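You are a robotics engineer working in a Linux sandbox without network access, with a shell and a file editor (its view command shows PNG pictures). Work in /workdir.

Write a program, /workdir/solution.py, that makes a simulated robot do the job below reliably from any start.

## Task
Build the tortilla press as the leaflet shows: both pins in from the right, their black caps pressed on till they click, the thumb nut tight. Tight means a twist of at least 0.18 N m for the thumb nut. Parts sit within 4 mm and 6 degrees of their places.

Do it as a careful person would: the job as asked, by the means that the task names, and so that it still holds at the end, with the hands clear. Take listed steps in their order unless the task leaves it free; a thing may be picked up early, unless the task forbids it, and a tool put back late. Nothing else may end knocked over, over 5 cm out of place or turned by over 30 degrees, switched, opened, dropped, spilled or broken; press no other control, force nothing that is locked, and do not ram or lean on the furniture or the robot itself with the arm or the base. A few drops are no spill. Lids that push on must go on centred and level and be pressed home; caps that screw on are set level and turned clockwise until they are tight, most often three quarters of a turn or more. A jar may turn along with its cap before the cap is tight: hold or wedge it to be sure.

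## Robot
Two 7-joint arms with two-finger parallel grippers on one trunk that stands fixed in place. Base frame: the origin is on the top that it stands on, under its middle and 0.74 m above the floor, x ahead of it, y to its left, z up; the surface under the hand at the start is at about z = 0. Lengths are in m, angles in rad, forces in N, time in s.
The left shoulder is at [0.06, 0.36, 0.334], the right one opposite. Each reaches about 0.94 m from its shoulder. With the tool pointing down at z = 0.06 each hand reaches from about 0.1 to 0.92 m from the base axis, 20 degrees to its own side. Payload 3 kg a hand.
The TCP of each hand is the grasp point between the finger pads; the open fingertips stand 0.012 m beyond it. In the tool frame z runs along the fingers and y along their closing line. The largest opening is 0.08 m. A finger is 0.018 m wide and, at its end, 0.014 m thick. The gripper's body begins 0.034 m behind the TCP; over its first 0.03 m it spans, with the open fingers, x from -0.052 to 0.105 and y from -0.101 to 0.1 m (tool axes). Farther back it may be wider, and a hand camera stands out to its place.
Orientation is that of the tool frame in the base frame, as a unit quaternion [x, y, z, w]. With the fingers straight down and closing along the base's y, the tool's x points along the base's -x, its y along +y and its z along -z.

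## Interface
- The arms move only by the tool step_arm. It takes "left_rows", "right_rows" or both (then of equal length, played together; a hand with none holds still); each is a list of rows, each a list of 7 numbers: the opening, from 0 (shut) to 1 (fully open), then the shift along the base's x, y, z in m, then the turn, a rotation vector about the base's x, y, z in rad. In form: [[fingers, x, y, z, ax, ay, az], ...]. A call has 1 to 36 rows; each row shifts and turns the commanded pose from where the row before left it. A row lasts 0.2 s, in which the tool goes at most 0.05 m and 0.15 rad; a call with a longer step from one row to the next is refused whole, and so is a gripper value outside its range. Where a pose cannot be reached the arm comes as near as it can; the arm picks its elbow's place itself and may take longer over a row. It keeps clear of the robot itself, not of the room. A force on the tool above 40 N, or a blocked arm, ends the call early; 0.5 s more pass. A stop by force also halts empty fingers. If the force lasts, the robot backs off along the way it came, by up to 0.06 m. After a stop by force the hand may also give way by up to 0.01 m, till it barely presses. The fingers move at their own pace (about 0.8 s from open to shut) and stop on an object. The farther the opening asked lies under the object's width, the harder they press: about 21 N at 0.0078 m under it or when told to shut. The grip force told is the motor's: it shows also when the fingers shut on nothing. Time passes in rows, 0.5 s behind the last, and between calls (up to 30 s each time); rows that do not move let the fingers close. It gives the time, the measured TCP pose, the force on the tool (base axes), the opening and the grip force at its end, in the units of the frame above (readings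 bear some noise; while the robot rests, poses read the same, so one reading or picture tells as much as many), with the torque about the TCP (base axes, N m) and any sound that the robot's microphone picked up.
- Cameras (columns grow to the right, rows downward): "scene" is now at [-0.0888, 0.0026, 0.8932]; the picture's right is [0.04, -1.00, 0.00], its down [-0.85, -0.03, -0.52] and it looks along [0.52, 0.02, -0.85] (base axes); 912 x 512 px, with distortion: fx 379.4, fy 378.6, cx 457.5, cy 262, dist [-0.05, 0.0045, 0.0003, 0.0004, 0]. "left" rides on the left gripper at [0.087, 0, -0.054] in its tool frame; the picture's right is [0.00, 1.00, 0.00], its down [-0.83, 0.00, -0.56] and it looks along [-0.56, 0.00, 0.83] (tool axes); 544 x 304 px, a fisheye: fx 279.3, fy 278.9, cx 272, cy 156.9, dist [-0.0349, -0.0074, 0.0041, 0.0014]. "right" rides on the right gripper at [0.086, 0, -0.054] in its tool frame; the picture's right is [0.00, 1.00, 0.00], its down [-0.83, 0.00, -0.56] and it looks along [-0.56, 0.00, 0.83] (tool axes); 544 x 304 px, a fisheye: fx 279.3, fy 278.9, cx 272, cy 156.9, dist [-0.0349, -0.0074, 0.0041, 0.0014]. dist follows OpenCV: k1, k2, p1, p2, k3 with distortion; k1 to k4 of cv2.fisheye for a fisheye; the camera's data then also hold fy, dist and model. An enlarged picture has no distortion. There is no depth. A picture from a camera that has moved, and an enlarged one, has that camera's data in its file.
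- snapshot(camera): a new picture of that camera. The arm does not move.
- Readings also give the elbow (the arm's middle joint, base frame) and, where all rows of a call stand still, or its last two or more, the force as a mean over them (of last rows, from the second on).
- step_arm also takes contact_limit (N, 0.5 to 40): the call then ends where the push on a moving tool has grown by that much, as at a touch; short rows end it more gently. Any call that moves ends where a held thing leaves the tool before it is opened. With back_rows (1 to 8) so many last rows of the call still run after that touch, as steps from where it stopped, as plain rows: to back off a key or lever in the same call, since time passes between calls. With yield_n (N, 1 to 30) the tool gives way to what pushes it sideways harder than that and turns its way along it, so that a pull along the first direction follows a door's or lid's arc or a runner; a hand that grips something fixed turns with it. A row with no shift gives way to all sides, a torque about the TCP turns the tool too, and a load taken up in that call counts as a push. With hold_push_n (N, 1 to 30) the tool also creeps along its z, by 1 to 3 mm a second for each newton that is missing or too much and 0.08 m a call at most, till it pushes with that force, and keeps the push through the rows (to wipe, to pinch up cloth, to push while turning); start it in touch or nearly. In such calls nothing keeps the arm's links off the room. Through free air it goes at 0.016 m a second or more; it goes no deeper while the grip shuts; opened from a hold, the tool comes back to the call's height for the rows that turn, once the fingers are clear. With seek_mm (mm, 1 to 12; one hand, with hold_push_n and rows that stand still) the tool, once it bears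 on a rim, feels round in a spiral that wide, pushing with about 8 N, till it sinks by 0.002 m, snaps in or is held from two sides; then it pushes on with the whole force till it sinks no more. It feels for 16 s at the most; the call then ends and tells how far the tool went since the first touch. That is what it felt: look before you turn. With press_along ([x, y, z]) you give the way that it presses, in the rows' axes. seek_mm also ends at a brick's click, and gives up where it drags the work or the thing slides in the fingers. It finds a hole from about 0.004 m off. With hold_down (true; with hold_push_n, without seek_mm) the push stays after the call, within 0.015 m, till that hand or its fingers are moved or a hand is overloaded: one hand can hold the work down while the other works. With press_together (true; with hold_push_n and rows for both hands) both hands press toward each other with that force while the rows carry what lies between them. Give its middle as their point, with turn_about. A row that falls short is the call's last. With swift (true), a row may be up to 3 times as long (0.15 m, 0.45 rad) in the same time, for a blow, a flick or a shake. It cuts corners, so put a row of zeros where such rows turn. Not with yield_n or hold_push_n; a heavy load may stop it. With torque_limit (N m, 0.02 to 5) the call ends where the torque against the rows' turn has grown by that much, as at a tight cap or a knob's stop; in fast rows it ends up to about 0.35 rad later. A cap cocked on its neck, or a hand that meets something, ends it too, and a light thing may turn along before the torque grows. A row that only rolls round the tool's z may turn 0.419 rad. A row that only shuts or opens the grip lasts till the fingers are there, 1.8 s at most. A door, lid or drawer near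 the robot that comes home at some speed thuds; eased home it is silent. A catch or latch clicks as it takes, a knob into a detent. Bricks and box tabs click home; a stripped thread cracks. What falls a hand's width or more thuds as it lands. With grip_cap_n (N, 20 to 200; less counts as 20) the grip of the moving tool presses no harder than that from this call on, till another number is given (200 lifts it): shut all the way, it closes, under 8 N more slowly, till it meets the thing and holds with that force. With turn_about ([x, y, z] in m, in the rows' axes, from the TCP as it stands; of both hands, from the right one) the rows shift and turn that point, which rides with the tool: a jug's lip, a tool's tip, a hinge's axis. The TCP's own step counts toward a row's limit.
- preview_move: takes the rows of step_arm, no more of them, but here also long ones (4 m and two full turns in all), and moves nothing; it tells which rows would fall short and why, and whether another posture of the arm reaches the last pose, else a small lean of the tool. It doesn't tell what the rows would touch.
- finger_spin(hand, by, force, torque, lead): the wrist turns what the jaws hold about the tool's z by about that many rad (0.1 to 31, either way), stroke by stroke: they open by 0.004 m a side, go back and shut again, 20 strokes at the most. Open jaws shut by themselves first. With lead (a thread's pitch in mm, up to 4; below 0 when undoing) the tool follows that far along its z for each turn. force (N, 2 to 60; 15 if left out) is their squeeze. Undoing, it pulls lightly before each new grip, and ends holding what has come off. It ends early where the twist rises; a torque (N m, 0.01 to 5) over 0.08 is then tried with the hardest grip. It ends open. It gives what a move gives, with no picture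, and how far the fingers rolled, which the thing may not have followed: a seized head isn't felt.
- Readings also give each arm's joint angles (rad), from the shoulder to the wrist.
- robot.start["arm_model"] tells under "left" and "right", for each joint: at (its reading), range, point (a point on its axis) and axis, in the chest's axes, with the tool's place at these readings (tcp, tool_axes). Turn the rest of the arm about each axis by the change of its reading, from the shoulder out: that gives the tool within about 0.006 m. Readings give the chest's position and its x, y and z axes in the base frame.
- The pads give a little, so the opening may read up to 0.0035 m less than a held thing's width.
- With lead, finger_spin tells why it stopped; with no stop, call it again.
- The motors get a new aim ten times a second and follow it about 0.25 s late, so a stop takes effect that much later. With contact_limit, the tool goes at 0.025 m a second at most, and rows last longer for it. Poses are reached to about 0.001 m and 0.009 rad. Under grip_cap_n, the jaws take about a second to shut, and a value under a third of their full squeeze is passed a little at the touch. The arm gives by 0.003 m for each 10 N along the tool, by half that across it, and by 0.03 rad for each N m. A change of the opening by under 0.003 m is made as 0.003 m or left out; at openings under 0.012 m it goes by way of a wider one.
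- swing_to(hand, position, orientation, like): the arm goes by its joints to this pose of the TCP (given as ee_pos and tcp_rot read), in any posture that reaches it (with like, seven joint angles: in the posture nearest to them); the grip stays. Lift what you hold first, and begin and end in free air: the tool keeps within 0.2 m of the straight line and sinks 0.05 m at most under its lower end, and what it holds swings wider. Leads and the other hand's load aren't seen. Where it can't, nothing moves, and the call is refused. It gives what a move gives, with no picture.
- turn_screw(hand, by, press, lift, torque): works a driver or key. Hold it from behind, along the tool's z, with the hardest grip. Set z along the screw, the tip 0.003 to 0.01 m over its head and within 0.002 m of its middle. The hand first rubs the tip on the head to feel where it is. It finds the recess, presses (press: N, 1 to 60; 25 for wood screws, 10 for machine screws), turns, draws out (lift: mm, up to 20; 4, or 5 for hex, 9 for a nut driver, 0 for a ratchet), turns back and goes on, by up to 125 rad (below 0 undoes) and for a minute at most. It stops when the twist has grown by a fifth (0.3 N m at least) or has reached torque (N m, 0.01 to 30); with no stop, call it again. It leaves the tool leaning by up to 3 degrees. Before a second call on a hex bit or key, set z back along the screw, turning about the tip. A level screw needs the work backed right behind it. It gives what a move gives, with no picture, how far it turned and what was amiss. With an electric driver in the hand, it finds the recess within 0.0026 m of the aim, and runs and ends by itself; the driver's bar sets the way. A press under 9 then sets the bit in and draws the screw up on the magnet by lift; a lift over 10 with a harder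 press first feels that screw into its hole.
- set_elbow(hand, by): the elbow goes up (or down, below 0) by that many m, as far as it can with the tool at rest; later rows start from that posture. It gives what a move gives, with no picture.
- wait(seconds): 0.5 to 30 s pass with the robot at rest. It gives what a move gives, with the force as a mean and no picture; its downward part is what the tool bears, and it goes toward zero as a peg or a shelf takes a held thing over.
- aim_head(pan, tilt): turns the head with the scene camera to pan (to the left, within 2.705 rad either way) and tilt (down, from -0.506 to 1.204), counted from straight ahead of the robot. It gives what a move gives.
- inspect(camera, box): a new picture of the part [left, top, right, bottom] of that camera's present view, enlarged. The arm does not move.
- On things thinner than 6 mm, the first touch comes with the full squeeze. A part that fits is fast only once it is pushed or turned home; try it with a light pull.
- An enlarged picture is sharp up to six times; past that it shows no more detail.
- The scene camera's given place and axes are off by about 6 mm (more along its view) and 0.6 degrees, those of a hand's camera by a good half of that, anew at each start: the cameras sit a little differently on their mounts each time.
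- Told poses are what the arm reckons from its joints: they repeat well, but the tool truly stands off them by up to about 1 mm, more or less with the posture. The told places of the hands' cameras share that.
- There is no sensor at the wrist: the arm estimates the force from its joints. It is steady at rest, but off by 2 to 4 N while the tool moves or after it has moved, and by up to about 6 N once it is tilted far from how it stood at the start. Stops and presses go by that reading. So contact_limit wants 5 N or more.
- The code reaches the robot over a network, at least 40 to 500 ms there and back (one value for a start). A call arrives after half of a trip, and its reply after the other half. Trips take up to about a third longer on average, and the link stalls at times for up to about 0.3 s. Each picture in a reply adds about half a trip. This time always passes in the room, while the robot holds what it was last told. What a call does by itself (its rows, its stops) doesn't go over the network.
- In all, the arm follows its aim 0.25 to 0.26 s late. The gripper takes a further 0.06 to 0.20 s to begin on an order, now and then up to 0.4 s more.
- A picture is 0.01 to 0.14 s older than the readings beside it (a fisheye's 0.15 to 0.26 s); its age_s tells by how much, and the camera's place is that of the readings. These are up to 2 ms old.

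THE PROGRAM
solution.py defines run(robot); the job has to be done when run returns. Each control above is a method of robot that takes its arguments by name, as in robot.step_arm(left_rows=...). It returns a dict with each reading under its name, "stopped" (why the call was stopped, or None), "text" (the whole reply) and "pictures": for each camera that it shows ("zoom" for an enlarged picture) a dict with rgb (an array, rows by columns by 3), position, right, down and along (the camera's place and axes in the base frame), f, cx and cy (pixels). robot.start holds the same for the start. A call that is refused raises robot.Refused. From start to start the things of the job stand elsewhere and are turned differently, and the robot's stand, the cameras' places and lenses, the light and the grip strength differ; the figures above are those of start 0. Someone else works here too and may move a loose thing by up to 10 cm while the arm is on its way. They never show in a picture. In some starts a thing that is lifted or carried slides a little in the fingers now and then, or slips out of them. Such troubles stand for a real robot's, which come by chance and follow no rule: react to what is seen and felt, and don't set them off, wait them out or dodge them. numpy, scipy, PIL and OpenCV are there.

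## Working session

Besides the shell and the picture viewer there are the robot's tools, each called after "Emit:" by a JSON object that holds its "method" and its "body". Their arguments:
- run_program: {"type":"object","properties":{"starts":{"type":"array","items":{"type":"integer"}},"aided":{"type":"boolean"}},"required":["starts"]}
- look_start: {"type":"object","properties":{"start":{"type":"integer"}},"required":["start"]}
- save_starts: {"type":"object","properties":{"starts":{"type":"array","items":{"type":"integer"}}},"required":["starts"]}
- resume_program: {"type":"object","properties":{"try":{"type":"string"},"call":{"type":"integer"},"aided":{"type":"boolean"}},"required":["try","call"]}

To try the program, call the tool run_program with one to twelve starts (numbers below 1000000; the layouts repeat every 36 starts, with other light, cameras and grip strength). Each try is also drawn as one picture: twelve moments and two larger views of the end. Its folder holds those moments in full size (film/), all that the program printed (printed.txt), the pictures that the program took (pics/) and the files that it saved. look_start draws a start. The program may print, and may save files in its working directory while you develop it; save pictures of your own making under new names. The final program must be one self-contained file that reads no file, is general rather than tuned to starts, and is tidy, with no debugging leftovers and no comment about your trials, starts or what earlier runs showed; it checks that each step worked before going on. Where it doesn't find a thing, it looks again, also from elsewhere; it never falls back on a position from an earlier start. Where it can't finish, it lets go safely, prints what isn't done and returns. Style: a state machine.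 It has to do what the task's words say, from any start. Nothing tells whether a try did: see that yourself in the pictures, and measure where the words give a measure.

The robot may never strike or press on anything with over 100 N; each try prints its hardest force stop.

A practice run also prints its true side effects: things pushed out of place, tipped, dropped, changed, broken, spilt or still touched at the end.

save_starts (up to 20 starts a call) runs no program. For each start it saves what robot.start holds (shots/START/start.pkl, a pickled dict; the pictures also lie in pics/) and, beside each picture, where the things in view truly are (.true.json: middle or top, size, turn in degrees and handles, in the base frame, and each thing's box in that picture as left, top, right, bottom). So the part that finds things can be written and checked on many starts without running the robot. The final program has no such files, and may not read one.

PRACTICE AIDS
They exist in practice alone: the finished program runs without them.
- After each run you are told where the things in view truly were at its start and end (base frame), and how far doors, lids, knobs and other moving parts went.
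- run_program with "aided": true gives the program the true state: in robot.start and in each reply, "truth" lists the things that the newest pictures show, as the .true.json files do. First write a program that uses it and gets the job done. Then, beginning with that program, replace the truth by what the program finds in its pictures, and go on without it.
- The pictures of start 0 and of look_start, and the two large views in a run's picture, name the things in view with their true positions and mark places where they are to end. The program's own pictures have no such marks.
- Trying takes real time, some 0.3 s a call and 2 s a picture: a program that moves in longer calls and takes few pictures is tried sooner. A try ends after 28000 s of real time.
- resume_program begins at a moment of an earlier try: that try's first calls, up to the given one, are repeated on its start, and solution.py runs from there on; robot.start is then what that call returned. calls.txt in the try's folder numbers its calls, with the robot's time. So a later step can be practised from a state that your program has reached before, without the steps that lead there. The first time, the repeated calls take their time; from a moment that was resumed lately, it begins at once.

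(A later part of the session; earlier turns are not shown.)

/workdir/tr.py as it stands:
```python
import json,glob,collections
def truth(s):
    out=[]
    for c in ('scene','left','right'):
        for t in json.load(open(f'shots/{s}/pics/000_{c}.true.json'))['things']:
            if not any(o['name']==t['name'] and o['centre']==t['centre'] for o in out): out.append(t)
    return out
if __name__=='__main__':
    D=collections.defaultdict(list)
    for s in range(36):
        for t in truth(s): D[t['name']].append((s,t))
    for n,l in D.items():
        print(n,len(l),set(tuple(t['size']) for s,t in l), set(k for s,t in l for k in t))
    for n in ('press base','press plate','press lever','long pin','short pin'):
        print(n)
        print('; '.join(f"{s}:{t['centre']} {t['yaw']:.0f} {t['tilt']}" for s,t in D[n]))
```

```bash
cd /workdir; python3 -c "
from PIL import Image, ImageDraw
for k in range(12,36,12):
    im=Image.new('RGB',(1950,1300))
    for j in range(12):
        s=k+j
        a=Image.open(f'shots/{s}/pics/000_scene.png').crop((230,130,690,360)).resize((650,325),Image.LANCZOS)
        ImageDraw.Draw(a).text((5,5),str(s),fill='yellow')
        im.paste(a,(650*(j%3),325*(j//3)))
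    im.save(f'v/m{k}.png')
"; python3 -c "
from tr import *
for n in ('short post','tall post','dowel','pressure block','red grip','thumb nut','pin cap','post board','pin board'):
    print(n)
    print('; '.join(f'{s}:'+' | '.join(f\"{t['centre'][0]*1000:.0f},{t['centre'][1]*1000:.0f},{t['centre'][2]*1000:.0f} y{t['yaw']:.0f} t{t['tilt']}\" for t in truth(s) if t['name']==n) for s in range(36)))
"
```

```text
short post
0:763,-335,13 y-110 t90 | 671,-46,13 y-9 t90; 1:650,-350,29 y29 t0 | 496,-138,29 y-46 t0; 2:640,-148,29 y-14 t0 | 645,-318,29 y10 t0; 3:636,-338,19 y108 t90 | 568,-260,31 y89 t0; 4:649,-151,29 y116 t0 | 631,-292,29 y-52 t0; 5:622,-363,19 y83 t90 | 662,-144,29 y85 t0; 6:729,-196,12 y-155 t90 | 656,-38,12 y77 t90; 7:615,-291,29 y-166 t0 | 625,-160,29 y90 t0; 8:720,-362,12 y165 t90 | 483,-140,29 y-160 t0; 9:631,-126,29 y-88 t0 | 497,-115,29 y50 t0; 10:654,-357,29 y-97 t0 | 631,-120,29 y97 t0; 11:645,-330,29 y136 t0 | 516,-110,29 y-111 t0; 12:619,-89,13 y-154 t90 | 561,-306,31 y91 t0; 13:455,-345,29 y15 t0 | 612,-251,29 y-29 t0; 14:537,-347,29 y96 t0 | 456,-107,29 y-111 t0; 15:712,-259,13 y101 t90 | 650,-138,29 y-2 t0; 16:611,-328,30 y-42 t5 | 510,-320,29 y-3 t0; 17:637,-256,19 y94 t90 | 526,-323,29 y116 t0; 18:556,-151,29 y-57 t0 | 663,-115,29 y-176 t0; 19:482,-171,29 y117 t0 | 654,-296,29 y-96 t0; 20:603,-117,29 y36 t0 | 642,-318,29 y-25 t0; 21:631,-127,29 y-9 t0 | 577,-365,23 y-4 t0; 22:531,-86,20 y-78 t52 | 634,-149,29 y-57 t0; 23:531,-292,29 y38 t0 | 494,-167,29 y-54 t0; 24:558,-417,12 y-106 t90 | 664,-259,23 y-86 t0; 25:493,-144,29 y-10 t0 | 651,-147,29 y-118 t0; 26:669,-237,23 y-70 t0 | 528,-405,12 y-93 t90; 27:647,-347,29 y-87 t0 | 649,-87,23 y-169 t0; 28:598,-391,13 y12 t90 | 611,-139,29 y-173 t0; 29:556,-191,29 y151 t0 | 527,-93,23 y175 t0; 30:631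,-220,29 y9 t0 | 487,-365,23 y34 t0; 31:481,-162,29 y73 t0 | 629,-342,29 y176 t0; 32:645,-346,29 y109 t0 | 630,-240,29 y9 t0; 33:587,-334,29 y-70 t0 | 537,-347,29 y-71 t0; 34:536,-371,12 y86 t90 | 546,-237,30 y-38 t7; 35:518,-345,29 y104 t0 | 608,-293,29 y-77 t0
tall post
0:620,-196,58 y90 t0 | 620,-136,58 y90 t0; 1:569,-213,58 y92 t0 | 566,-153,58 y92 t0; 2:585,-211,58 y92 t0 | 583,-151,58 y92 t0; 3:569,-200,58 y89 t0 | 571,-140,58 y89 t0; 4:577,-222,58 y89 t0 | 579,-162,58 y89 t0; 5:573,-238,58 y87 t0 | 576,-178,58 y87 t0; 6:569,-206,58 y93 t0 | 566,-146,58 y93 t0; 7:565,-188,58 y95 t0 | 560,-128,58 y95 t0; 8:570,-196,58 y90 t0 | 570,-136,58 y90 t0; 9:562,-206,58 y92 t0 | 559,-146,58 y92 t0; 10:574,-218,58 y90 t0 | 574,-158,58 y90 t0; 11:570,-196,58 y90 t0 | 570,-136,58 y90 t0; 12:560,-246,58 y91 t0 | 559,-186,58 y91 t0; 13:564,-199,58 y90 t0 | 564,-139,58 y90 t0; 14:579,-193,58 y96 t0 | 573,-134,58 y96 t0; 15:570,-196,58 y90 t0 | 570,-136,58 y90 t0; 16:581,-190,58 y87 t0 | 584,-130,58 y87 t0; 17:581,-183,58 y92 t0 | 579,-123,58 y92 t0; 18:612,-195,58 y89 t0 | 613,-135,58 y89 t0; 19:579,-194,58 y93 t0 | 576,-134,58 y93 t0; 20:573,-201,58 y101 t0 | 562,-142,58 y101 t0; 21:569,-183,58 y91 t0 | 568,-123,58 y91 t0; 22:565,-207,58 y88 t0 | 567,-147,58 y88 t0; 23:578,-184,58 y89 t0 | 579,-124,58 y89 t0; 24:570,-196,58 y90 t0 | 570,-136,58 y90 t0; 25:573,-195,58 y90 t0 | 573,-135,58 y90 t0; 26:570,-196,58 y90 t0 | 570,-136,58 y90 t0; 27:582,-219,58 y85 t0 | 587,-159,58 y85 t0; 28:570,-191,58 y93 t0 | 567,-131,58 y93 t0; 29:601,-209,58 y88 t0 | 603,-149,58 y88 t0; 30:558,-191,58 y90 t0 | 558,-131,58 y90 t0; 31:592,-192,58 y88 t0 | 595,-132,58 y88 t0; 32:561,-207,58 y92 t0 | 559,-147,58 y92 t0; 33:632,-194,58 y91 t0 | 631,-134,58 y91 t0; 34:578,-189,58 y92 t0 | 576,-129,58 y92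 t0; 35:563,-201,58 y88 t0 | 565,-141,58 y88 t0
dowel
0:356,252,5 y95 t90 | 356,360,5 y85 t90; 1:372,334,24 y-10 t0 | 329,187,24 y-31 t0; 2:333,186,24 y67 t0 | 297,357,18 y-55 t0; 3:428,156,24 y33 t0 | 335,241,24 y-144 t0; 4:339,279,24 y-128 t0 | 328,221,24 y34 t0; 5:285,265,18 y-30 t0 | 367,155,24 y-17 t0; 6:210,264,18 y42 t0 | 367,285,24 y14 t0; 7:201,277,18 y152 t0 | 442,183,24 y144 t0; 8:398,269,24 y89 t0; 9:425,138,18 y170 t0 | 399,131,18 y103 t0; 10:415,179,24 y-27 t0 | 318,227,7 y128 t98; 11:396,127,12 y145 t66 | 345,171,24 y124 t0; 12:318,213,18 y36 t0 | 220,262,18 y141 t0; 13:299,307,5 y89 t90 | 361,295,24 y-70 t0; 14:333,191,24 y8 t0 | 414,174,24 y-143 t0; 15:338,247,24 y134 t0 | 366,161,24 y-141 t0; 16:211,250,18 y165 t0 | 389,162,24 y-121 t0; 17:208,310,18 y-169 t0 | 392,203,24 y-17 t0; 18:382,167,24 y18 t0 | 379,225,24 y149 t0; 19:316,172,18 y58 t0 | 357,366,24 y-128 t0; 20:356,352,24 y-109 t0 | 379,163,24 y111 t0; 21:370,189,25 y90 t0 | 442,169,24 y-155 t0; 22:234,334,18 y-85 t0 | 294,289,18 y-146 t0; 23:275,354,18 y-179 t0 | 369,271,24 y153 t0; 24:403,214,24 y114 t0 | 252,274,18 y4 t0; 25:347,312,24 y-20 t0 | 306,355,5 y-92 t90; 26:319,329,18 y-95 t0 | 338,198,24 y-175 t0; 27:406,163,24 y-136 t0 | 300,281,18 y166 t0; 28:307,247,5 y90 t90 | 395,252,24 y58 t0; 29:421,169,24 y24 t0 | 413,129,18 y-75 t0; 30:317,190,18 y-170 t0 | 354,163,24 y119 t0; 31:412,264,24 y-133 t0 | 354,330,24 y-3 t0; 32:335,170,24 y-62 t0 | 376,287,24 y7 t0; 33:444,270,24 y-159 t0 | 421,333,24 y-65 t0; 34:376,355,24 y75 t0 | 335,272,24 y13 t0; 35:424,162,24 y23 t0 | 348,353,24 y79 t0
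pressure block
0:474,205,13 y73 t0; 1:397,140,12 y-179 t22; 2:435,254,13 y90 t0; 3:435,254,13 y90 t0; 4:429,197,13 y-58 t0; 5:446,203,13 y77 t0; 6:366,147,13 y-179 t0; 7:437,289,13 y94 t0; 8:435,254,13 y90 t0; 9:223,326,7 y27 t0; 10:445,245,13 y93 t0; 11:435,254,13 y90 t0; 12:434,282,13 y113 t0; 13:433,278,13 y-106 t0; 14:435,254,13 y90 t0; 15:268,320,7 y-88 t0; 16:449,240,13 y-75 t0; 17:435,254,13 y90 t0; 18:337,295,11 y-12 t4; 19:435,254,13 y90 t0; 20:435,254,13 y90 t0; 21:331,270,13 y-93 t0; 22:435,254,13 y90 t0; 23:435,248,13 y90 t0; 24:445,256,13 y93 t0; 25:435,254,13 y90 t0; 26:435,254,13 y90 t0; 27:234,320,7 y98 t0; 28:435,254,13 y90 t0; 29:435,254,13 y90 t0; 30:224,349,7 y-109 t0; 31:446,254,13 y87 t0; 32:435,254,13 y90 t0; 33:494,254,13 y87 t0; 34:435,254,13 y90 t0; 35:437,281,13 y74 t0
red grip
0:246,263,15 y10 t0; 1:204,272,15 y-132 t0; 2:344,266,21 y-25 t0; 3:306,333,13 y-93 t90; 4:440,278,21 y-3 t0; 5:337,369,21 y-9 t0; 6:260,283,15 y-82 t0; 7:342,316,21 y125 t0; 8:408,153,21 y159 t0; 9:375,276,21 y-133 t0; 10:226,336,15 y89 t0; 11:302,365,15 y120 t0; 12:327,357,21 y66 t0; 13:431,183,21 y-26 t0; 14:231,300,15 y73 t0; 15:422,284,21 y-17 t0; 16:351,313,21 y73 t0; 17:356,284,21 y123 t0; 18:437,280,21 y54 t0; 19:207,314,15 y-67 t0; 20:346,276,21 y-18 t0; 21:394,146,21 y143 t0; 22:337,349,21 y131 t0; 23:332,322,21 y0 t0; 24:376,344,21 y65 t0; 25:204,313,15 y54 t0; 26:382,285,21 y-100 t0; 27:436,259,21 y174 t0; 28:224,280,15 y-96 t0; 29:199,290,15 y18 t0; 30:412,146,21 y-151 t0; 31:267,314,15 y-139 t0; 32:280,294,15 y35 t0; 33:377,324,18 y-50 t20; 34:269,310,15 y-9 t0; 35:273,312,15 y-40 t0
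thumb nut
0:380,410,12 y167 t0; 1:340,398,12 y23 t0; 2:314,432,9 y-75 t13; 3:321,378,11 y-179 t22; 4:369,431,10 y7 t18; 5:286,449,6 y-42 t0; 6:330,391,12 y143 t0; 7:277,377,6 y-77 t0; 8:276,442,6 y-45 t0; 9:354,383,12 y169 t0; 10:378,398,12 y-95 t0; 11:427,449,6 y52 t0; 12:347,410,12 y122 t0; 13:391,451,6 y19 t0; 14:372,404,12 y50 t0; 15:; 16:344,411,12 y162 t0; 17:317,398,10 y-97 t17; 18:369,451,6 y-6 t0; 19:262,405,6 y-99 t0; 20:314,373,9 y-178 t15; 21:322,388,11 y0 t25; 22:354,449,6 y78 t0; 23:353,405,12 y-150 t0; 24:365,420,12 y-125 t0; 25:373,430,10 y147 t20; 26:398,454,6 y107 t0; 27:406,445,6 y117 t0; 28:336,430,10 y-1 t19; 29:362,422,12 y15 t0; 30:371,434,9 y-43 t15; 31:376,415,12 y-36 t0; 32:318,419,10 y-85 t18; 33:349,393,6 y61 t0; 34:364,407,12 y-158 t0; 35:414,452,6 y78 t0
pin cap
0:684,-251,15 y-175 t0 | 715,-197,12 y-3 t22; 1:632,-304,15 y-42 t0 | 677,-235,9 y-93 t90; 2:645,-279,15 y92 t0 | 608,-90,9 y10 t90; 3:639,-234,15 y94 t0 | 630,-82,9 y-175 t89; 4:652,-337,15 y-67 t0 | 650,-212,15 y-47 t0; 5:670,-355,9 y90 t90 | 627,-199,15 y-100 t0; 6:618,-206,15 y52 t0 | 635,-155,15 y66 t0; 7:612,-367,9 y2 t90 | 644,-217,15 y-87 t0; 8:609,-303,15 y-142 t0 | 675,-195,9 y-99 t89; 9:619,-361,15 y144 t0 | 611,-293,15 y92 t0; 10:613,-319,15 y100 t0 | 656,-221,15 y130 t0; 11:667,-251,9 y-131 t0 | 623,-126,15 y69 t0; 12:625,-273,15 y6 t0 | 643,-181,15 y148 t0; 13:647,-381,9 y-174 t90 | 621,-177,15 y-75 t0; 14:611,-349,15 y-78 t0 | 659,-217,15 y-156 t0; 15:646,-198,15 y-129 t0 | 648,-79,9 y0 t90; 16:642,-197,15 y102 t0 | 645,-107,15 y101 t0; 17:662,-290,15 y73 t0 | 655,-110,15 y-115 t0; 18:674,-321,15 y-114 t0 | 670,-264,15 y-115 t0; 19:646,-154,15 y-42 t0 | 630,-112,15 y27 t0; 20:635,-243,15 y133 t0 | 653,-169,15 y-85 t0; 21:654,-292,15 y-135 t0 | 616,-178,15 y-21 t0; 22:619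,-357,15 y-68 t0 | 663,-283,9 y170 t0; 23:621,-321,15 y-81 t0 | 661,-156,15 y-17 t0; 24:655,-366,12 y-171 t21 | 642,-164,15 y59 t0; 25:607,-233,15 y-139 t0 | 610,-189,15 y-85 t0; 26:631,-335,15 y-51 t0 | 640,-284,15 y-44 t0; 27:675,-311,9 y-96 t90 | 649,-228,15 y144 t0; 28:656,-249,15 y15 t0; 29:630,-262,15 y-39 t0 | 661,-132,15 y63 t0; 30:597,-335,15 y25 t0 | 603,-290,15 y-2 t0; 31:656,-276,15 y8 t0 | 635,-102,15 y-30 t0; 32:598,-301,15 y77 t0 | 661,-173,9 y135 t0; 33:689,-328,15 y115 t0 | 709,-174,15 y-98 t0; 34:660,-326,15 y63 t0 | 650,-209,15 y-21 t0; 35:667,-307,9 y98 t90 | 664,-220,9 y-10 t0
post board
0:; 1:490,-247,13 y92 t0; 2:; 3:; 4:; 5:491,-263,13 y87 t0; 6:; 7:; 8:490,-226,13 y90 t0; 9:; 10:; 11:490,-226,13 y90 t0; 12:; 13:; 14:502,-231,13 y96 t0; 15:; 16:499,-216,13 y87 t0; 17:; 18:; 19:; 20:501,-246,13 y101 t0; 21:; 22:; 23:; 24:; 25:; 26:; 27:; 28:492,-225,13 y93 t0; 29:; 30:478,-221,13 y90 t0; 31:; 32:; 33:552,-226,13 y91 t0; 34:; 35:
pin board
0:; 1:; 2:490,284,12 y90 t0; 3:490,284,12 y90 t0; 4:; 5:; 6:; 7:490,284,12 y90 t0; 8:490,284,12 y90 t0; 9:490,284,12 y90 t0; 10:499,278,12 y93 t0; 11:; 12:490,284,12 y90 t0; 13:485,276,12 y93 t0; 14:; 15:490,284,12 y90 t0; 16:; 17:; 18:; 19:490,284,12 y90 t0; 20:; 21:490,284,12 y90 t0; 22:490,284,12 y90 t0; 23:489,278,12 y90 t0; 24:499,289,12 y93 t0; 25:; 26:490,284,12 y90 t0; 27:490,284,12 y90 t0; 28:; 29:490,284,12 y90 t0; 30:; 31:503,280,12 y87 t0; 32:490,284,12 y90 t0; 33:; 34:490,284,12 y90 t0; 35:
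```

View /workdir/v/m12.png

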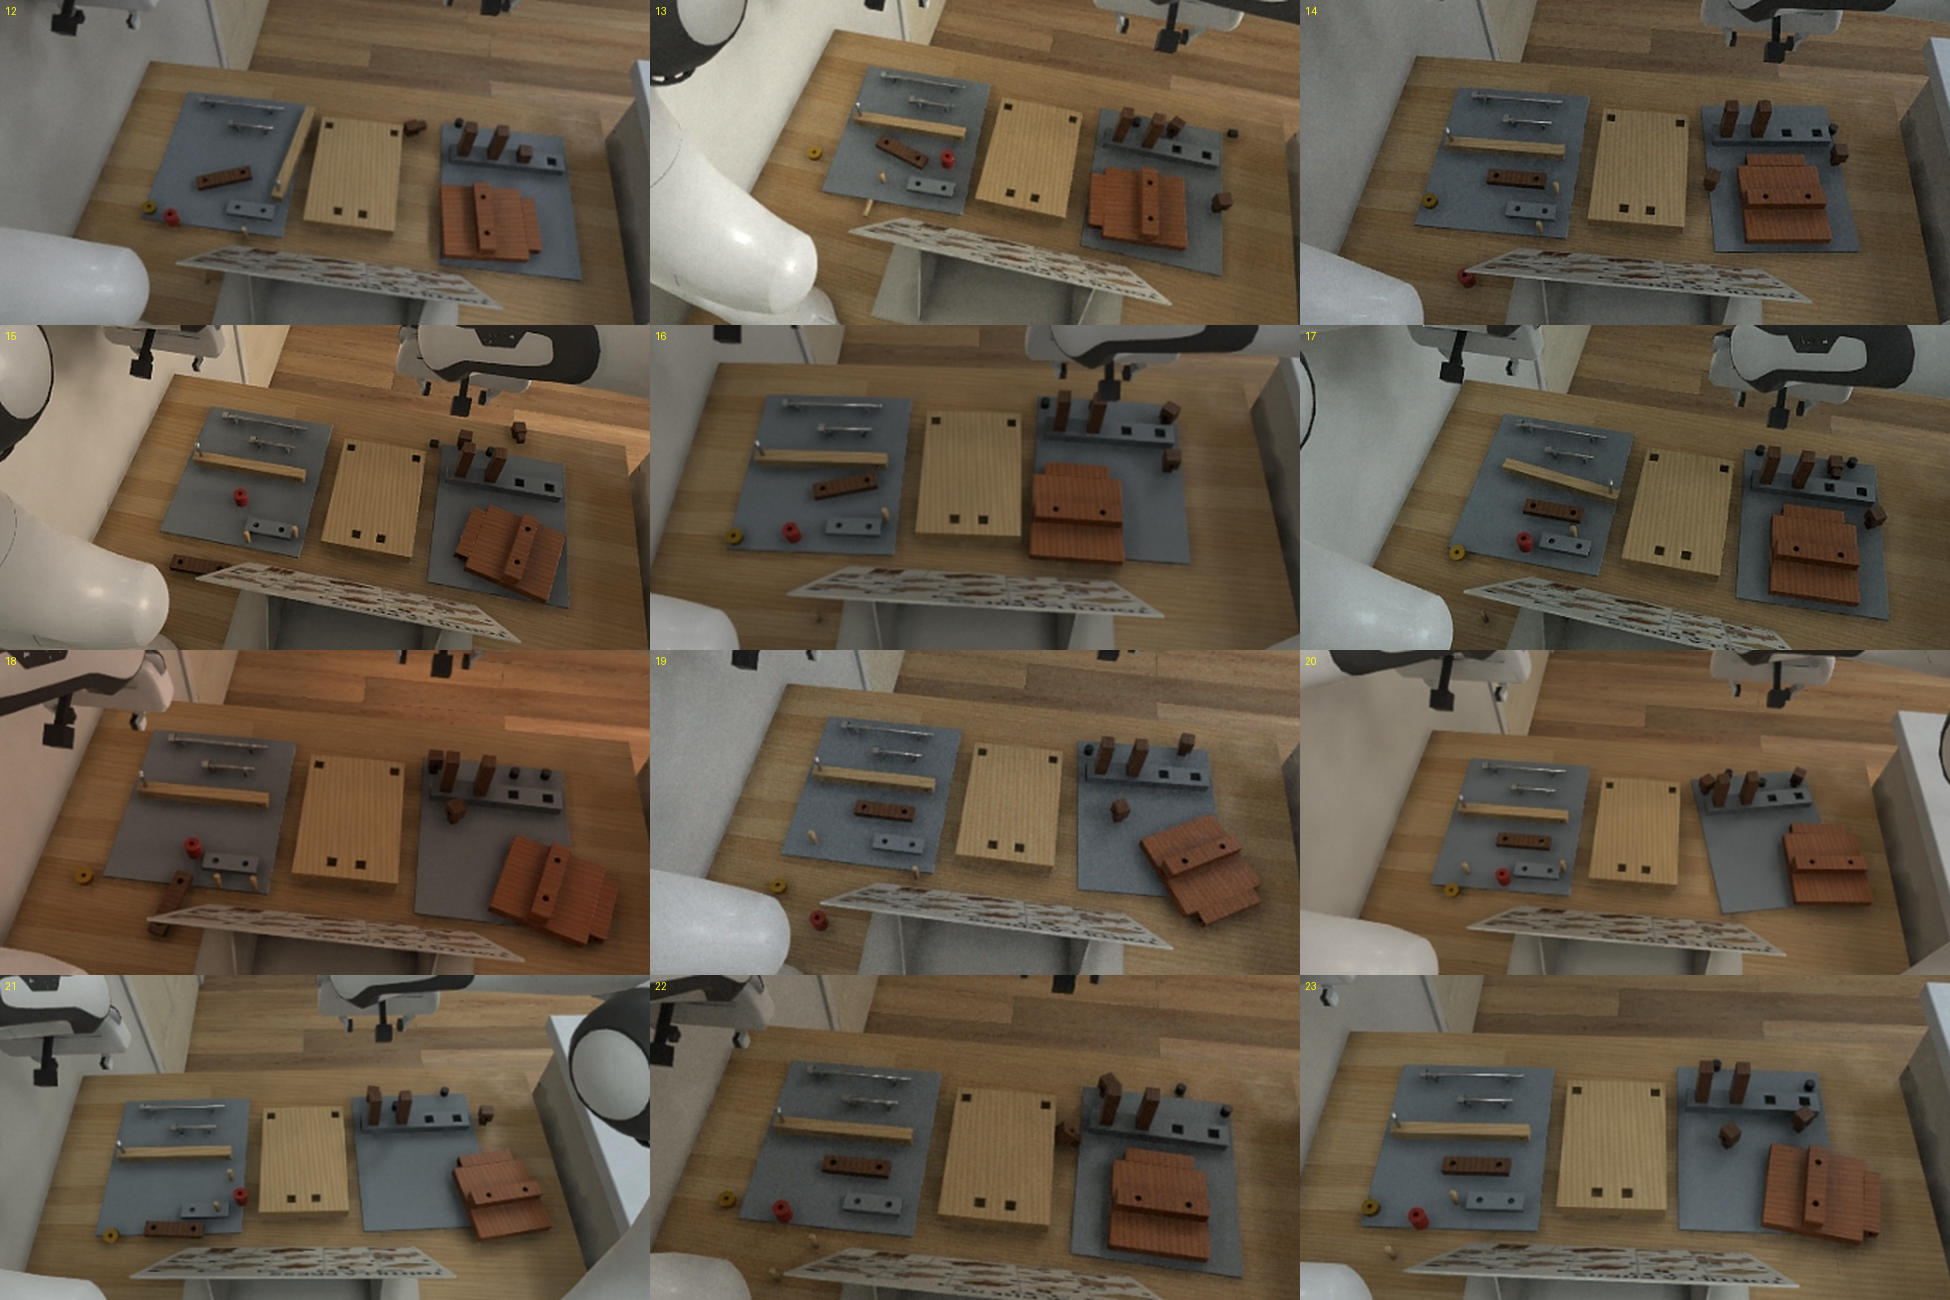

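View /workdir/v/m24.png

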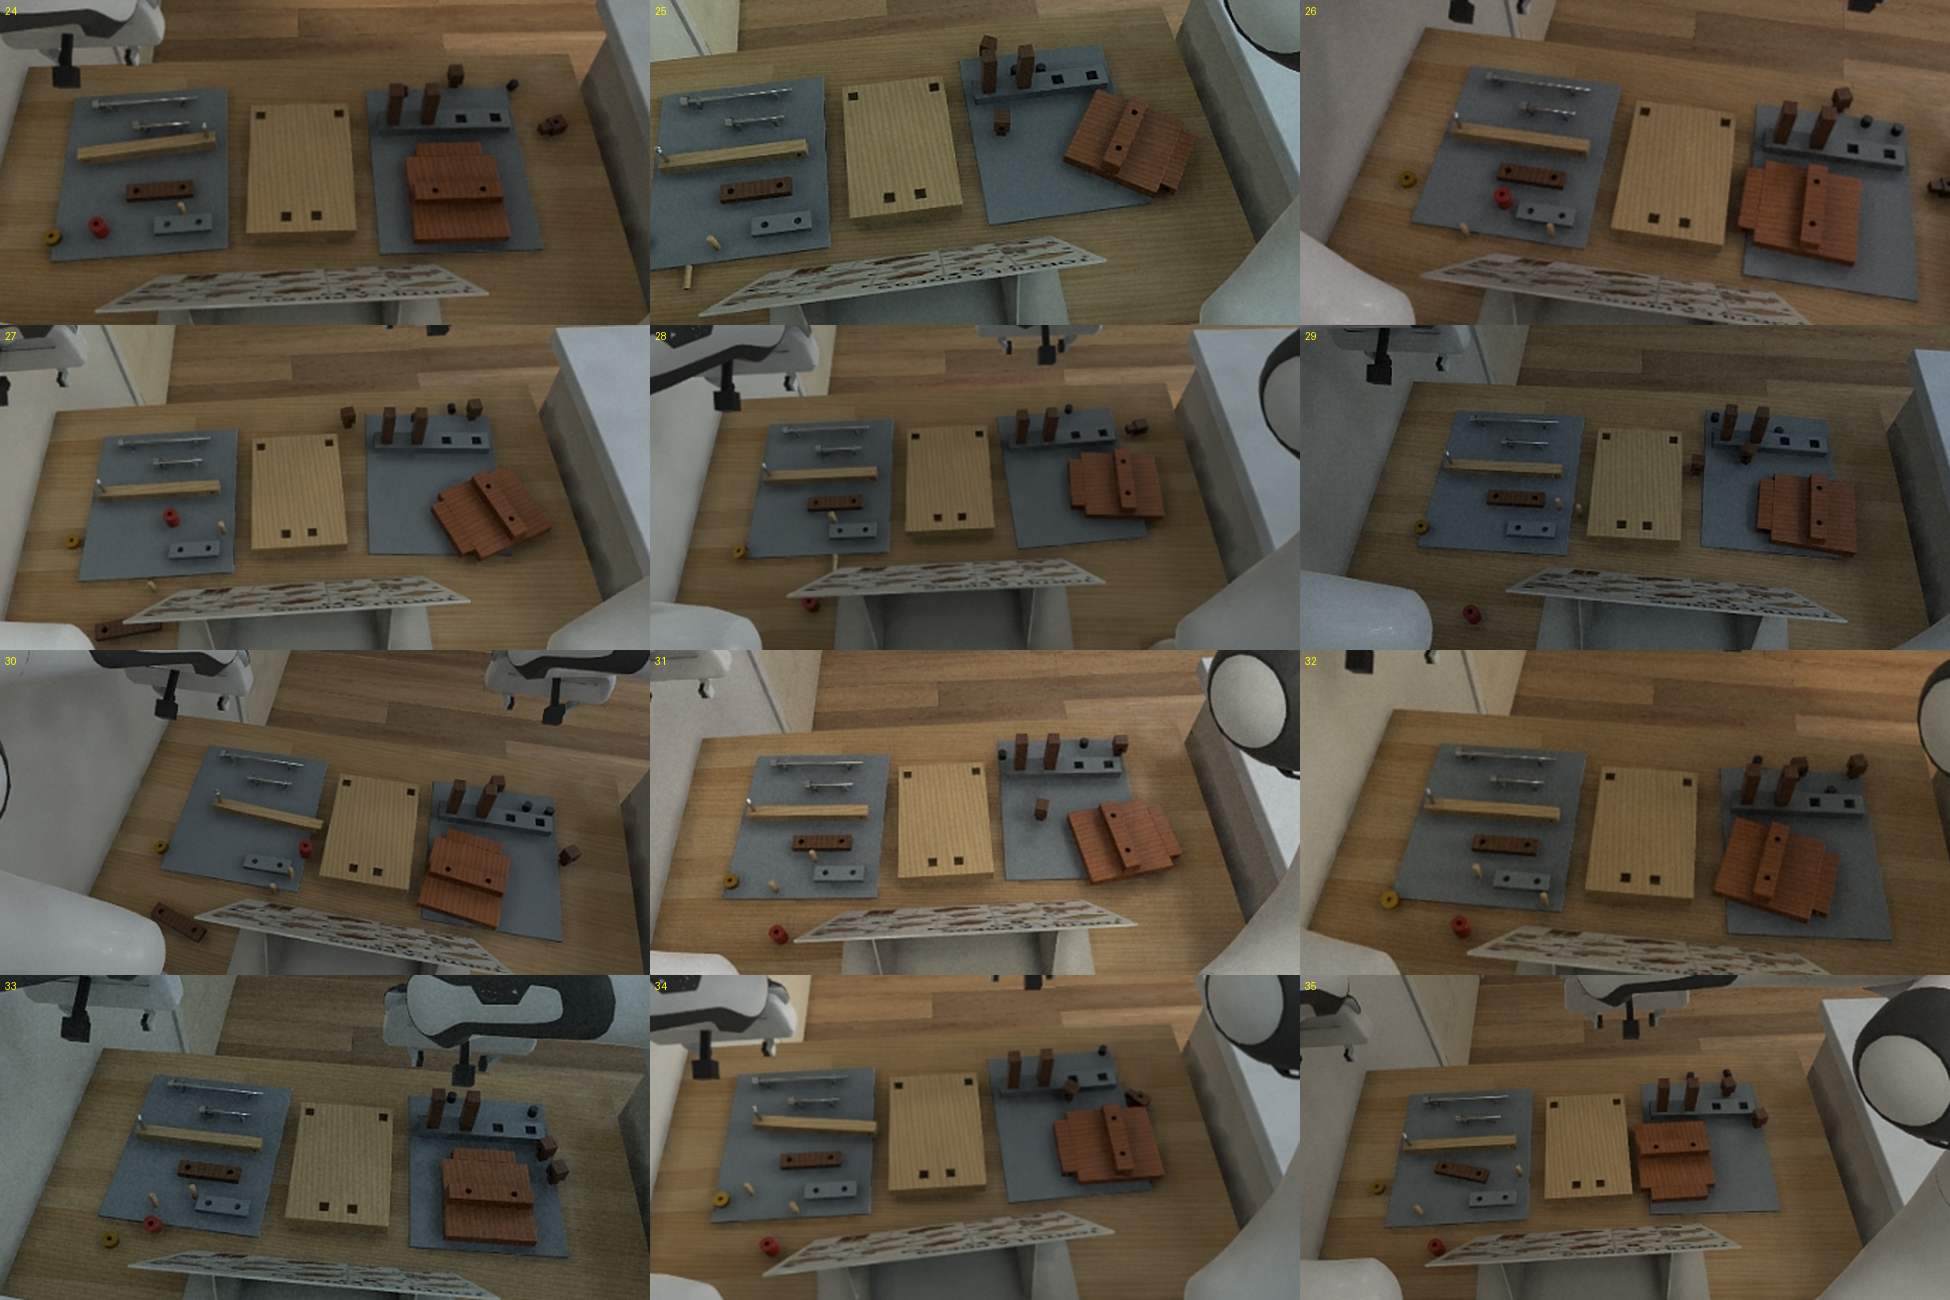

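```bash
cd /workdir; cat > solution.py <<'E'
import numpy as np, os, sys, time
from scipy.spatial.transform import Rotation as Rot
def run(robot):
    print(os.getcwd(), sys.version, os.listdir('.'))
    print([m for m in dir(robot) if not m.startswith('_')])
    R0=Rot.from_quat([0,1,0,0])
    t0=time.time()
    R=Rot.from_euler('y',30,degrees=True)*Rot.from_euler('z',180,degrees=True)*R0
    r=robot.swing_to(hand='right',position=[0.50,-0.02,0.30],orientation=list(R.as_quat()))
    print(r['text'], time.time()-t0)
    r=robot.snapshot(camera='right'); print(r['text'],r.keys(), time.time()-t0)
    for b in ([0,0,272,152],[272,0,544,152],[0,100,272,252],[272,100,544,252],[100,30,444,230]):
        r=robot.inspect(camera='right',box=b); print(r['text'], time.time()-t0)
        print({k:(v if k!='rgb' else v.shape) for k,v in r['pictures']['zoom'].items()})
    r=robot.inspect(camera='scene',box=[400,180,552,266]); print(r['text'], time.time()-t0)
    print({k:(v if k!='rgb' else v.shape) for k,v in r['pictures']['zoom'].items()})
    r=robot.step_arm(left_rows=[[1,0,0,0.01,0,0,0]]); print(r['text'],r.keys(),r['pictures'].keys(), time.time()-t0)
    r=robot.preview_move(left_rows=[[1,0,0,0.01,0,0,0],[1,1,0,0.01,0,0,0]]); print(r, time.time()-t0)
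E
```

```text
(no output)
```

Emit:
{"method": "run_program", "body": {"starts": [1]}}

```text
start 1: the program ran to its end; ended at 7 s after 10 calls; force stops 0; side effects: none; picture: runs/004_start1/film.png
truly, at the start (base frame, m): short post middle [0.65, -0.35, 0.029], turned 29.0 degrees; tall post middle [0.569, -0.213, 0.058], turned 92.0 degrees; short post middle [0.496, -0.138, 0.029], turned -46.0 degrees; tall post middle [0.566, -0.153, 0.058], turned 92.0 degrees; press plate middle [0.425, -0.311, 0.027], turned 174.0 degrees; dowel middle [0.372, 0.334, 0.024], turned -10.0 degrees; dowel middle [0.329, 0.187, 0.024], turned -31.0 degrees; pressure block middle [0.397, 0.14, 0.012], turned -179.0 degrees; press lever middle [0.5, 0.29, 0.038], turned 180.0 degrees; red grip middle [0.204, 0.272, 0.015], turned -132.0 degrees; long pin middle [0.62, 0.288, 0.022], turned 82.0 degrees; short pin middle [0.565, 0.256, 0.022], turned 88.0 degrees; thumb nut middle [0.34, 0.398, 0.012], turned 23.0 degrees; pin cap middle [0.632, -0.304, 0.015], turned -42.0 degrees; pin cap middle [0.677, -0.235, 0.009], turned -93.0 degrees; post board middle [0.49, -0.247, 0.013], turned 92.0 degrees
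truly, at the end (base frame, m): short post middle [0.65, -0.35, 0.029], turned 29.0 degrees; tall post middle [0.569, -0.213, 0.058], turned 92.0 degrees; short post middle [0.496, -0.138, 0.029], turned -46.0 degrees; tall post middle [0.566, -0.153, 0.058], turned 92.0 degrees; press plate middle [0.425, -0.311, 0.027], turned 174.0 degrees; dowel middle [0.372, 0.334, 0.024], turned -10.0 degrees; dowel middle [0.329, 0.187, 0.024], turned -31.0 degrees; pressure block middle [0.397, 0.14, 0.012], turned -179.0 degrees; press lever middle [0.5, 0.29, 0.038], turned 180.0 degrees; red grip middle [0.204, 0.272, 0.015], turned -132.0 degrees; long pin middle [0.62, 0.288, 0.022], turned 82.0 degrees; short pin middle [0.565, 0.256, 0.022], turned 88.0 degrees; thumb nut middle [0.34, 0.398, 0.012], turned 23.0 degrees; pin cap middle [0.632, -0.304, 0.015], turned -42.0 degrees; pin cap middle [0.677, -0.235, 0.009], turned -93.0 degrees; press base middle [0.48, 0.024, 0.016], turned 90.0 degrees
, -1.    , -0.0013]), 'down': array([-4.344e-01, -4.000e-04,  9.007e-01]), 'along': array([-0.9007,  0.002 , -0.4344]), 'f': 310.7, 'cx': -0.2, 'cy': 230.3, 'age_s': 0.171, 'rgb': (544, 544, 3)}
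1.22 times; it has an f, cx and cy of its own 7.076394319534302
{'position': array([ 0.6013, -0.0202,  0.302 ]), 'right': array([-0.0016, -1.    , -0.0013]), 'down': array([-4.345e-01, -4.000e-04,  9.007e-01]), 'along': array([-0.9007,  0.002 , -0.4345]), 'f': 339.4, 'cx': 271.8, 'cy': 318.4, 'age_s': 0.177, 'rgb': (544, 544, 3)}
5.93 times; it has an f, cx and cy of its own 7.962137222290039
{'position': array([-0.0902,  0.006 ,  0.8919]), 'right': array([ 0.0849, -0.9964,  0.    ]), 'down': array([-0.8599, -0.0733, -0.5051]), 'along': array([ 0.5033,  0.0429, -0.863 ]), 'f': 2268.1, 'cx': 345.5, 'cy': 489.9, 'age_s': 0.118, 'rgb': (514, 912, 3)}
t: 7.2
left_ee_pos: [0.5126, 0.3644, 0.3403]
left_tcp_rot: [0.0, 1.0, 0.0, 0.001]
left_ft_force: [-0.3, 0.0, 0.9]
left_wrist_torque: [0.08, -0.04, 0.01]
left_gripper_width: 0.0802
left_grasp_force: 0.1
left_joint angles: [-0.017, -0.291, 0.009, 2.367, 0.003, 1.066, -0.01]
left_elbow: [0.0479, 0.359, 0.6601]
right_ee_pos: [0.5, -0.0202, 0.2998]
right_tcp_rot: [0.966, -0.001, -0.26, 0.0]
right_ft_force: [3.1, -1.1, 1.1]
right_wrist_torque: [0.39, 0.1, 0.02]
right_gripper_width: 0.0802
right_grasp_force: 0.1
right_joint angles: [0.066, 0.377, 0.571, 1.689, 0.108, 1.557, -2.517]
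right_elbow: [0.237, -0.303, 0.6021]
left joints allow a turn about the tool's z of: [4.363, -2.094]
chest position: [-0.0, 0.0, 0.334]
chest axes: [[1.0, 0.0, 0.0], [0.0, 1.0, 0.0], [0.0, 0.0, 1.0]]
head pan, tilt: [0.086, 1.042] dict_keys(['stopped', 'text', 't', 'left_ee_pos', 'left_tcp_rot', 'left_ft_force', 'left_wrist_torque', 'left_gripper_width', 'left_grasp_force', 'left_joint angles', 'left_elbow', 'right_ee_pos', 'right_tcp_rot', 'right_ft_force', 'right_wrist_torque', 'right_gripper_width', 'right_grasp_force', 'right_joint angles', 'right_elbow', "left joints allow a turn about the tool's z of", 'chest position', 'chest axes', 'head pan, tilt', 'pictures']) dict_keys([]) 8.381232500076294
{'stopped': None, 'text': 'left hand would fall short: row 2 (row 2: the arm is stretched; short by 0.682 m and 0.0 rad; no clear posture reaches the last pose from here)', 'left hand would fall short': 'row 2 (row 2: the arm is stretched; short by 0.682 m and 0.0 rad; no clear posture reaches the last pose from here)', 'pictures': {}} 8.721642255783081
```

```bash
cd /workdir; ls -R runs/004_start1; head -c 2500 runs/004_start1/printed.txt; cat runs/004_start1/calls.txt
```

```text
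runs/004_start1:
calls.txt
film
film.png
pics
printed.txt
solution.py

runs/004_start1/film:
00_0s.png
01_0s.png
02_0s.png
03_5s.png
04_5s.png
05_5s.png
06_5s.png
07_5s.png
08_5s.png
09_7s.png
10_7s.png
11_7s.png

runs/004_start1/pics:
000_left.json
000_left.png
000_right.json
000_right.png
000_scene.json
000_scene.png
002_right.json
002_right.png
003_zoom.json
003_zoom.png
005_zoom.json
005_zoom.png
006_zoom.json
006_zoom.png
007_zoom.json
007_zoom.png
008_zoom.json
008_zoom.png
009_zoom.json
009_zoom.png
/workdir/runs/004_start1 3.13.15 (main, Aug  5 2026, 12:25:43) [GCC 15.3.0] ['.link', 'solution.py', 'printed.txt', 'pics']
['Refused', 'start']
t: 4.7
left_ee_pos: [0.5125, 0.3642, 0.3302]
left_tcp_rot: [0.0, 1.0, 0.0, 0.0]
left_ft_force: [0.1, -0.1, 0.0]
left_wrist_torque: [0.02, 0.01, 0.0]
left_gripper_width: 0.0802
left_grasp_force: 0.1
left_joint angles: [-0.017, -0.281, 0.009, 2.384, 0.003, 1.038, -0.01]
left_elbow: [0.052, 0.359, 0.6608]
right_ee_pos: [0.5, -0.0201, 0.2998]
right_tcp_rot: [0.966, 0.0, -0.26, 0.0]
right_ft_force: [2.9, -1.0, 1.1]
right_wrist_torque: [0.38, 0.08, 0.03]
right_gripper_width: 0.0802
right_grasp_force: 0.1
right_joint angles: [0.066, 0.377, 0.571, 1.689, 0.108, 1.557, -2.519]
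right_elbow: [0.237, -0.303, 0.6021]
chest position: [-0.0, 0.0, 0.334]
chest axes: [[1.0, 0.0, 0.0], [0.0, 1.0, 0.0], [0.0, 0.0, 1.0]]
head pan, tilt: [0.086, 1.042] 1.898329257965088
taken dict_keys(['stopped', 'text', 'taken', 'pictures']) 2.9613289833068848
0.91 times; it has an f, cx and cy of its own 3.8194539546966553
{'position': array([ 0.6013, -0.0202,  0.3019]), 'right': array([-0.0014, -1.    , -0.0014]), 'down': array([-4.343e-01, -6.000e-04,  9.008e-01]), 'along': array([-0.9008,  0.0019, -0.4343]), 'f': 253.7, 'cx': 543.8, 'cy': 543.8, 'age_s': 0.169, 'rgb': (544, 544, 3)}
0.91 times; it has an f, cx and cy of its own 4.772881031036377
{'position': array([ 0.6013, -0.0202,  0.302 ]), 'right': array([-0.0016, -1.    , -0.0013]), 'down': array([-4.344e-01, -4.000e-04,  9.008e-01]), 'along': array([-0.9008,  0.002 , -0.4344]), 'f': 253.7, 'cx': -0.2, 'cy': 543.8, 'age_s': 0.175, 'rgb': (544, 544, 3)}
1.11 times; it has an f, cx and cy of its own 5.621931791305542
{'position': array([ 0.6013, -0.0202,  0.302 ]), 'right': array([-0.0016, -1.    , -0.0013]), 'down': array([-4.344e-01, -4.000e-04,  9.008e-01]), 'along': array([-0.9007,  0.002 , -0.4344]), 'f': 310.7, 'cx': 543.8, 'cy': 230.3, 'age_s': 0.188, 'rgb': (544, 544, 3)}
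1.11 times; it has an f, cx and cy of its own 6.372233152389526
{'position': array([ 0.6013, -0.0202,  0.302 ]), 'right': array([-0.0016, -1.    , -0.0013]), 'down': array([-4.344e-01, -4.000e-04,  9.007e-01]), 'along': array([-0.9007,  0.002 , -0.4344]), 'f': 310.7, 'cx': -0.2, 'cy': 230.3, 'age_s': 0.171, 'rgb': (544, 544, 3)}
1.22 times; it has an f, cx and cy of its own 7.076394319534302
{'position': array([ 0.6013, -0.0202,  0.302 ]), 'right': array([-0.0016, -1.    , -0.0013]), 'down': array([-4.345e-01, -4.0001 4.7 s swing_to
2 4.8 s snapshot
3 5.0 s inspect
4 5.3 s inspect
5 5.6 s inspect
6 5.8 s inspect
7 6.1 s inspect
8 6.3 s inspect
9 7.2 s step_arm
10 7.4 s preview_move
```

View /workdir/runs/004_start1/pics/002_right.png

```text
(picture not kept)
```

View /workdir/runs/004_start1/pics/009_zoom.png

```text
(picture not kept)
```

View /workdir/runs/004_start1/film.png

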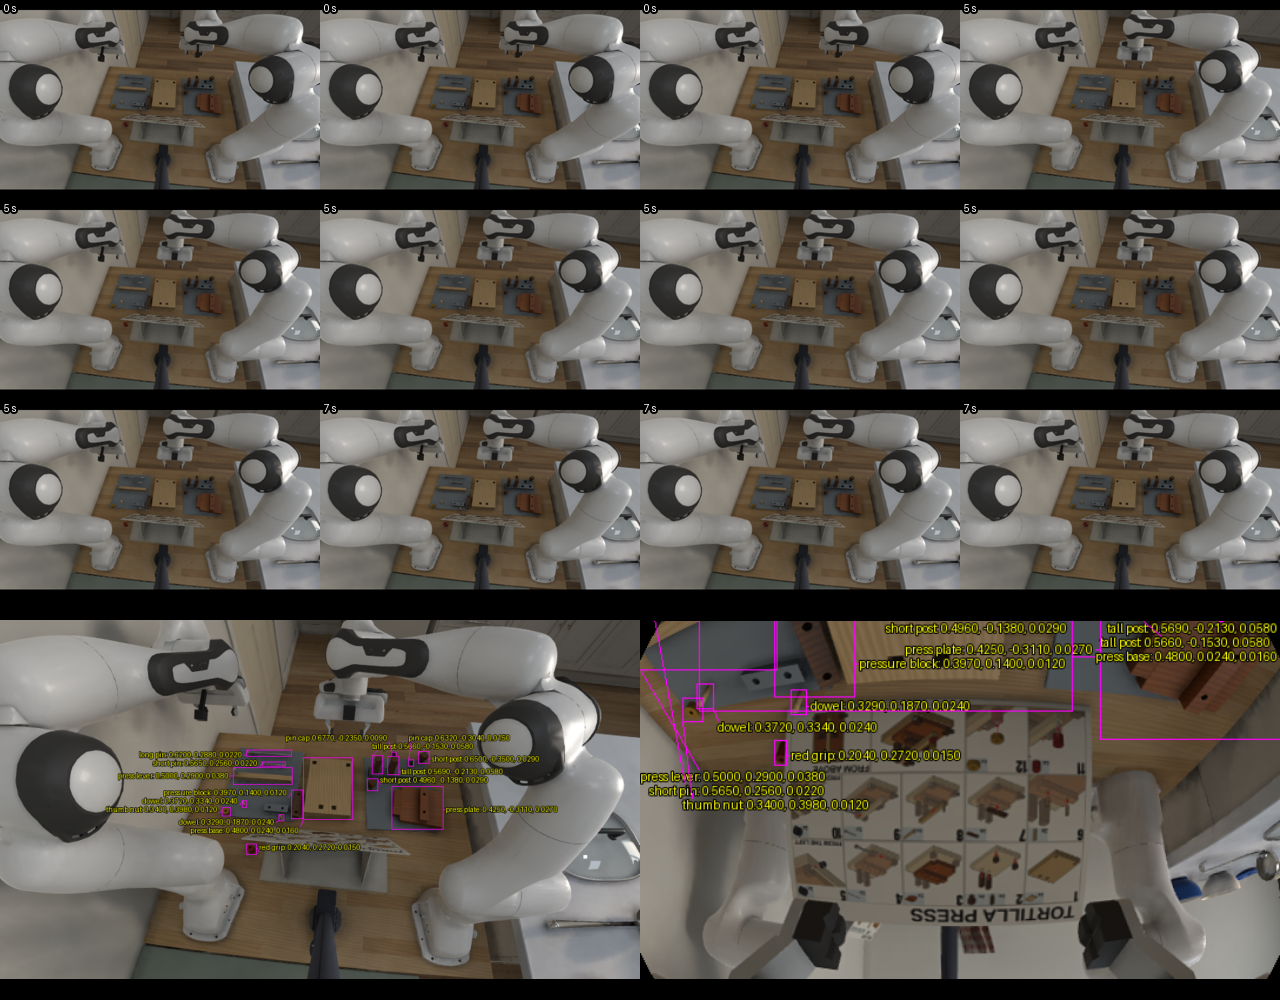

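```bash
cd /workdir; cat > solution.py <<'E'
import numpy as np, os, sys, time
from PIL import Image
from scipy.spatial.transform import Rotation as Rot
def run(robot):
    R0=Rot.from_quat([0,1,0,0])
    R=Rot.from_euler('y',30,degrees=True)*Rot.from_euler('z',180,degrees=True)*R0
    r=robot.swing_to(hand='right',position=[0.50,-0.02,0.30],orientation=list(R.as_quat()))
    k=0
    for j,y in enumerate((218,158,100)):
        for i,x in enumerate((352,303,254,203,153)):
            r=robot.inspect(camera='right',box=[x-31,y-31,x+31,y+31])
            Image.fromarray(r['pictures']['zoom']['rgb'][::-1,::-1]).save(f'L{j}{i}.png')
    print(r['text'])
E
```

```text
(no output)
```

Emit:
{"method": "run_program", "body": {"starts": [1]}}

```text
start 1: the program ran to its end; ended at 11 s after 16 calls; force stops 0; side effects: none; picture: runs/005_start1/film.png
truly, at the start (base frame, m): short post middle [0.65, -0.35, 0.029], turned 29.0 degrees; tall post middle [0.569, -0.213, 0.058], turned 92.0 degrees; short post middle [0.496, -0.138, 0.029], turned -46.0 degrees; tall post middle [0.566, -0.153, 0.058], turned 92.0 degrees; press plate middle [0.425, -0.311, 0.027], turned 174.0 degrees; dowel middle [0.372, 0.334, 0.024], turned -10.0 degrees; dowel middle [0.329, 0.187, 0.024], turned -31.0 degrees; pressure block middle [0.397, 0.14, 0.012], turned -179.0 degrees; press lever middle [0.5, 0.29, 0.038], turned 180.0 degrees; red grip middle [0.204, 0.272, 0.015], turned -132.0 degrees; long pin middle [0.62, 0.288, 0.022], turned 82.0 degrees; short pin middle [0.565, 0.256, 0.022], turned 88.0 degrees; thumb nut middle [0.34, 0.398, 0.012], turned 23.0 degrees; pin cap middle [0.632, -0.304, 0.015], turned -42.0 degrees; pin cap middle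 [0.677, -0.235, 0.009], turned -93.0 degrees; post board middle [0.49, -0.247, 0.013], turned 92.0 degrees
truly, at the end (base frame, m): short post middle [0.65, -0.35, 0.029], turned 29.0 degrees; tall post middle [0.569, -0.213, 0.058], turned 92.0 degrees; short post middle [0.496, -0.138, 0.029], turned -46.0 degrees; tall post middle [0.566, -0.153, 0.058], turned 92.0 degrees; press plate middle [0.425, -0.311, 0.027], turned 174.0 degrees; dowel middle [0.372, 0.334, 0.024], turned -10.0 degrees; dowel middle [0.329, 0.187, 0.024], turned -31.0 degrees; pressure block middle [0.397, 0.14, 0.012], turned -179.0 degrees; press lever middle [0.5, 0.29, 0.038], turned 180.0 degrees; red grip middle [0.204, 0.272, 0.015], turned -132.0 degrees; long pin middle [0.62, 0.288, 0.022], turned 82.0 degrees; short pin middle [0.565, 0.256, 0.022], turned 88.0 degrees; thumb nut middle [0.34, 0.398, 0.012], turned 23.0 degrees; pin cap middle [0.632, -0.304, 0.015], turned -42.0 degrees; pin cap middle [0.677, -0.235, 0.009], turned -93.0 degrees; press base middle [0.48, 0.024, 0.016], turned 90.0 degrees
6.43 times; it has an f, cx and cy of its own
```

```bash
cd /workdir; d=$(ls -d runs/*|tail -1); python3 -c "
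from PIL import Image
for j in range(3):
    im=Image.new('RGB',(544*3,544*2))
    for i in range(5):
        im.paste(Image.open(f'$d/L{j}{i}.png'),(544*(i%3),544*(i//3)))
    im.save(f'v/leaf{j}.png')
"
```

```text
(no output)
```

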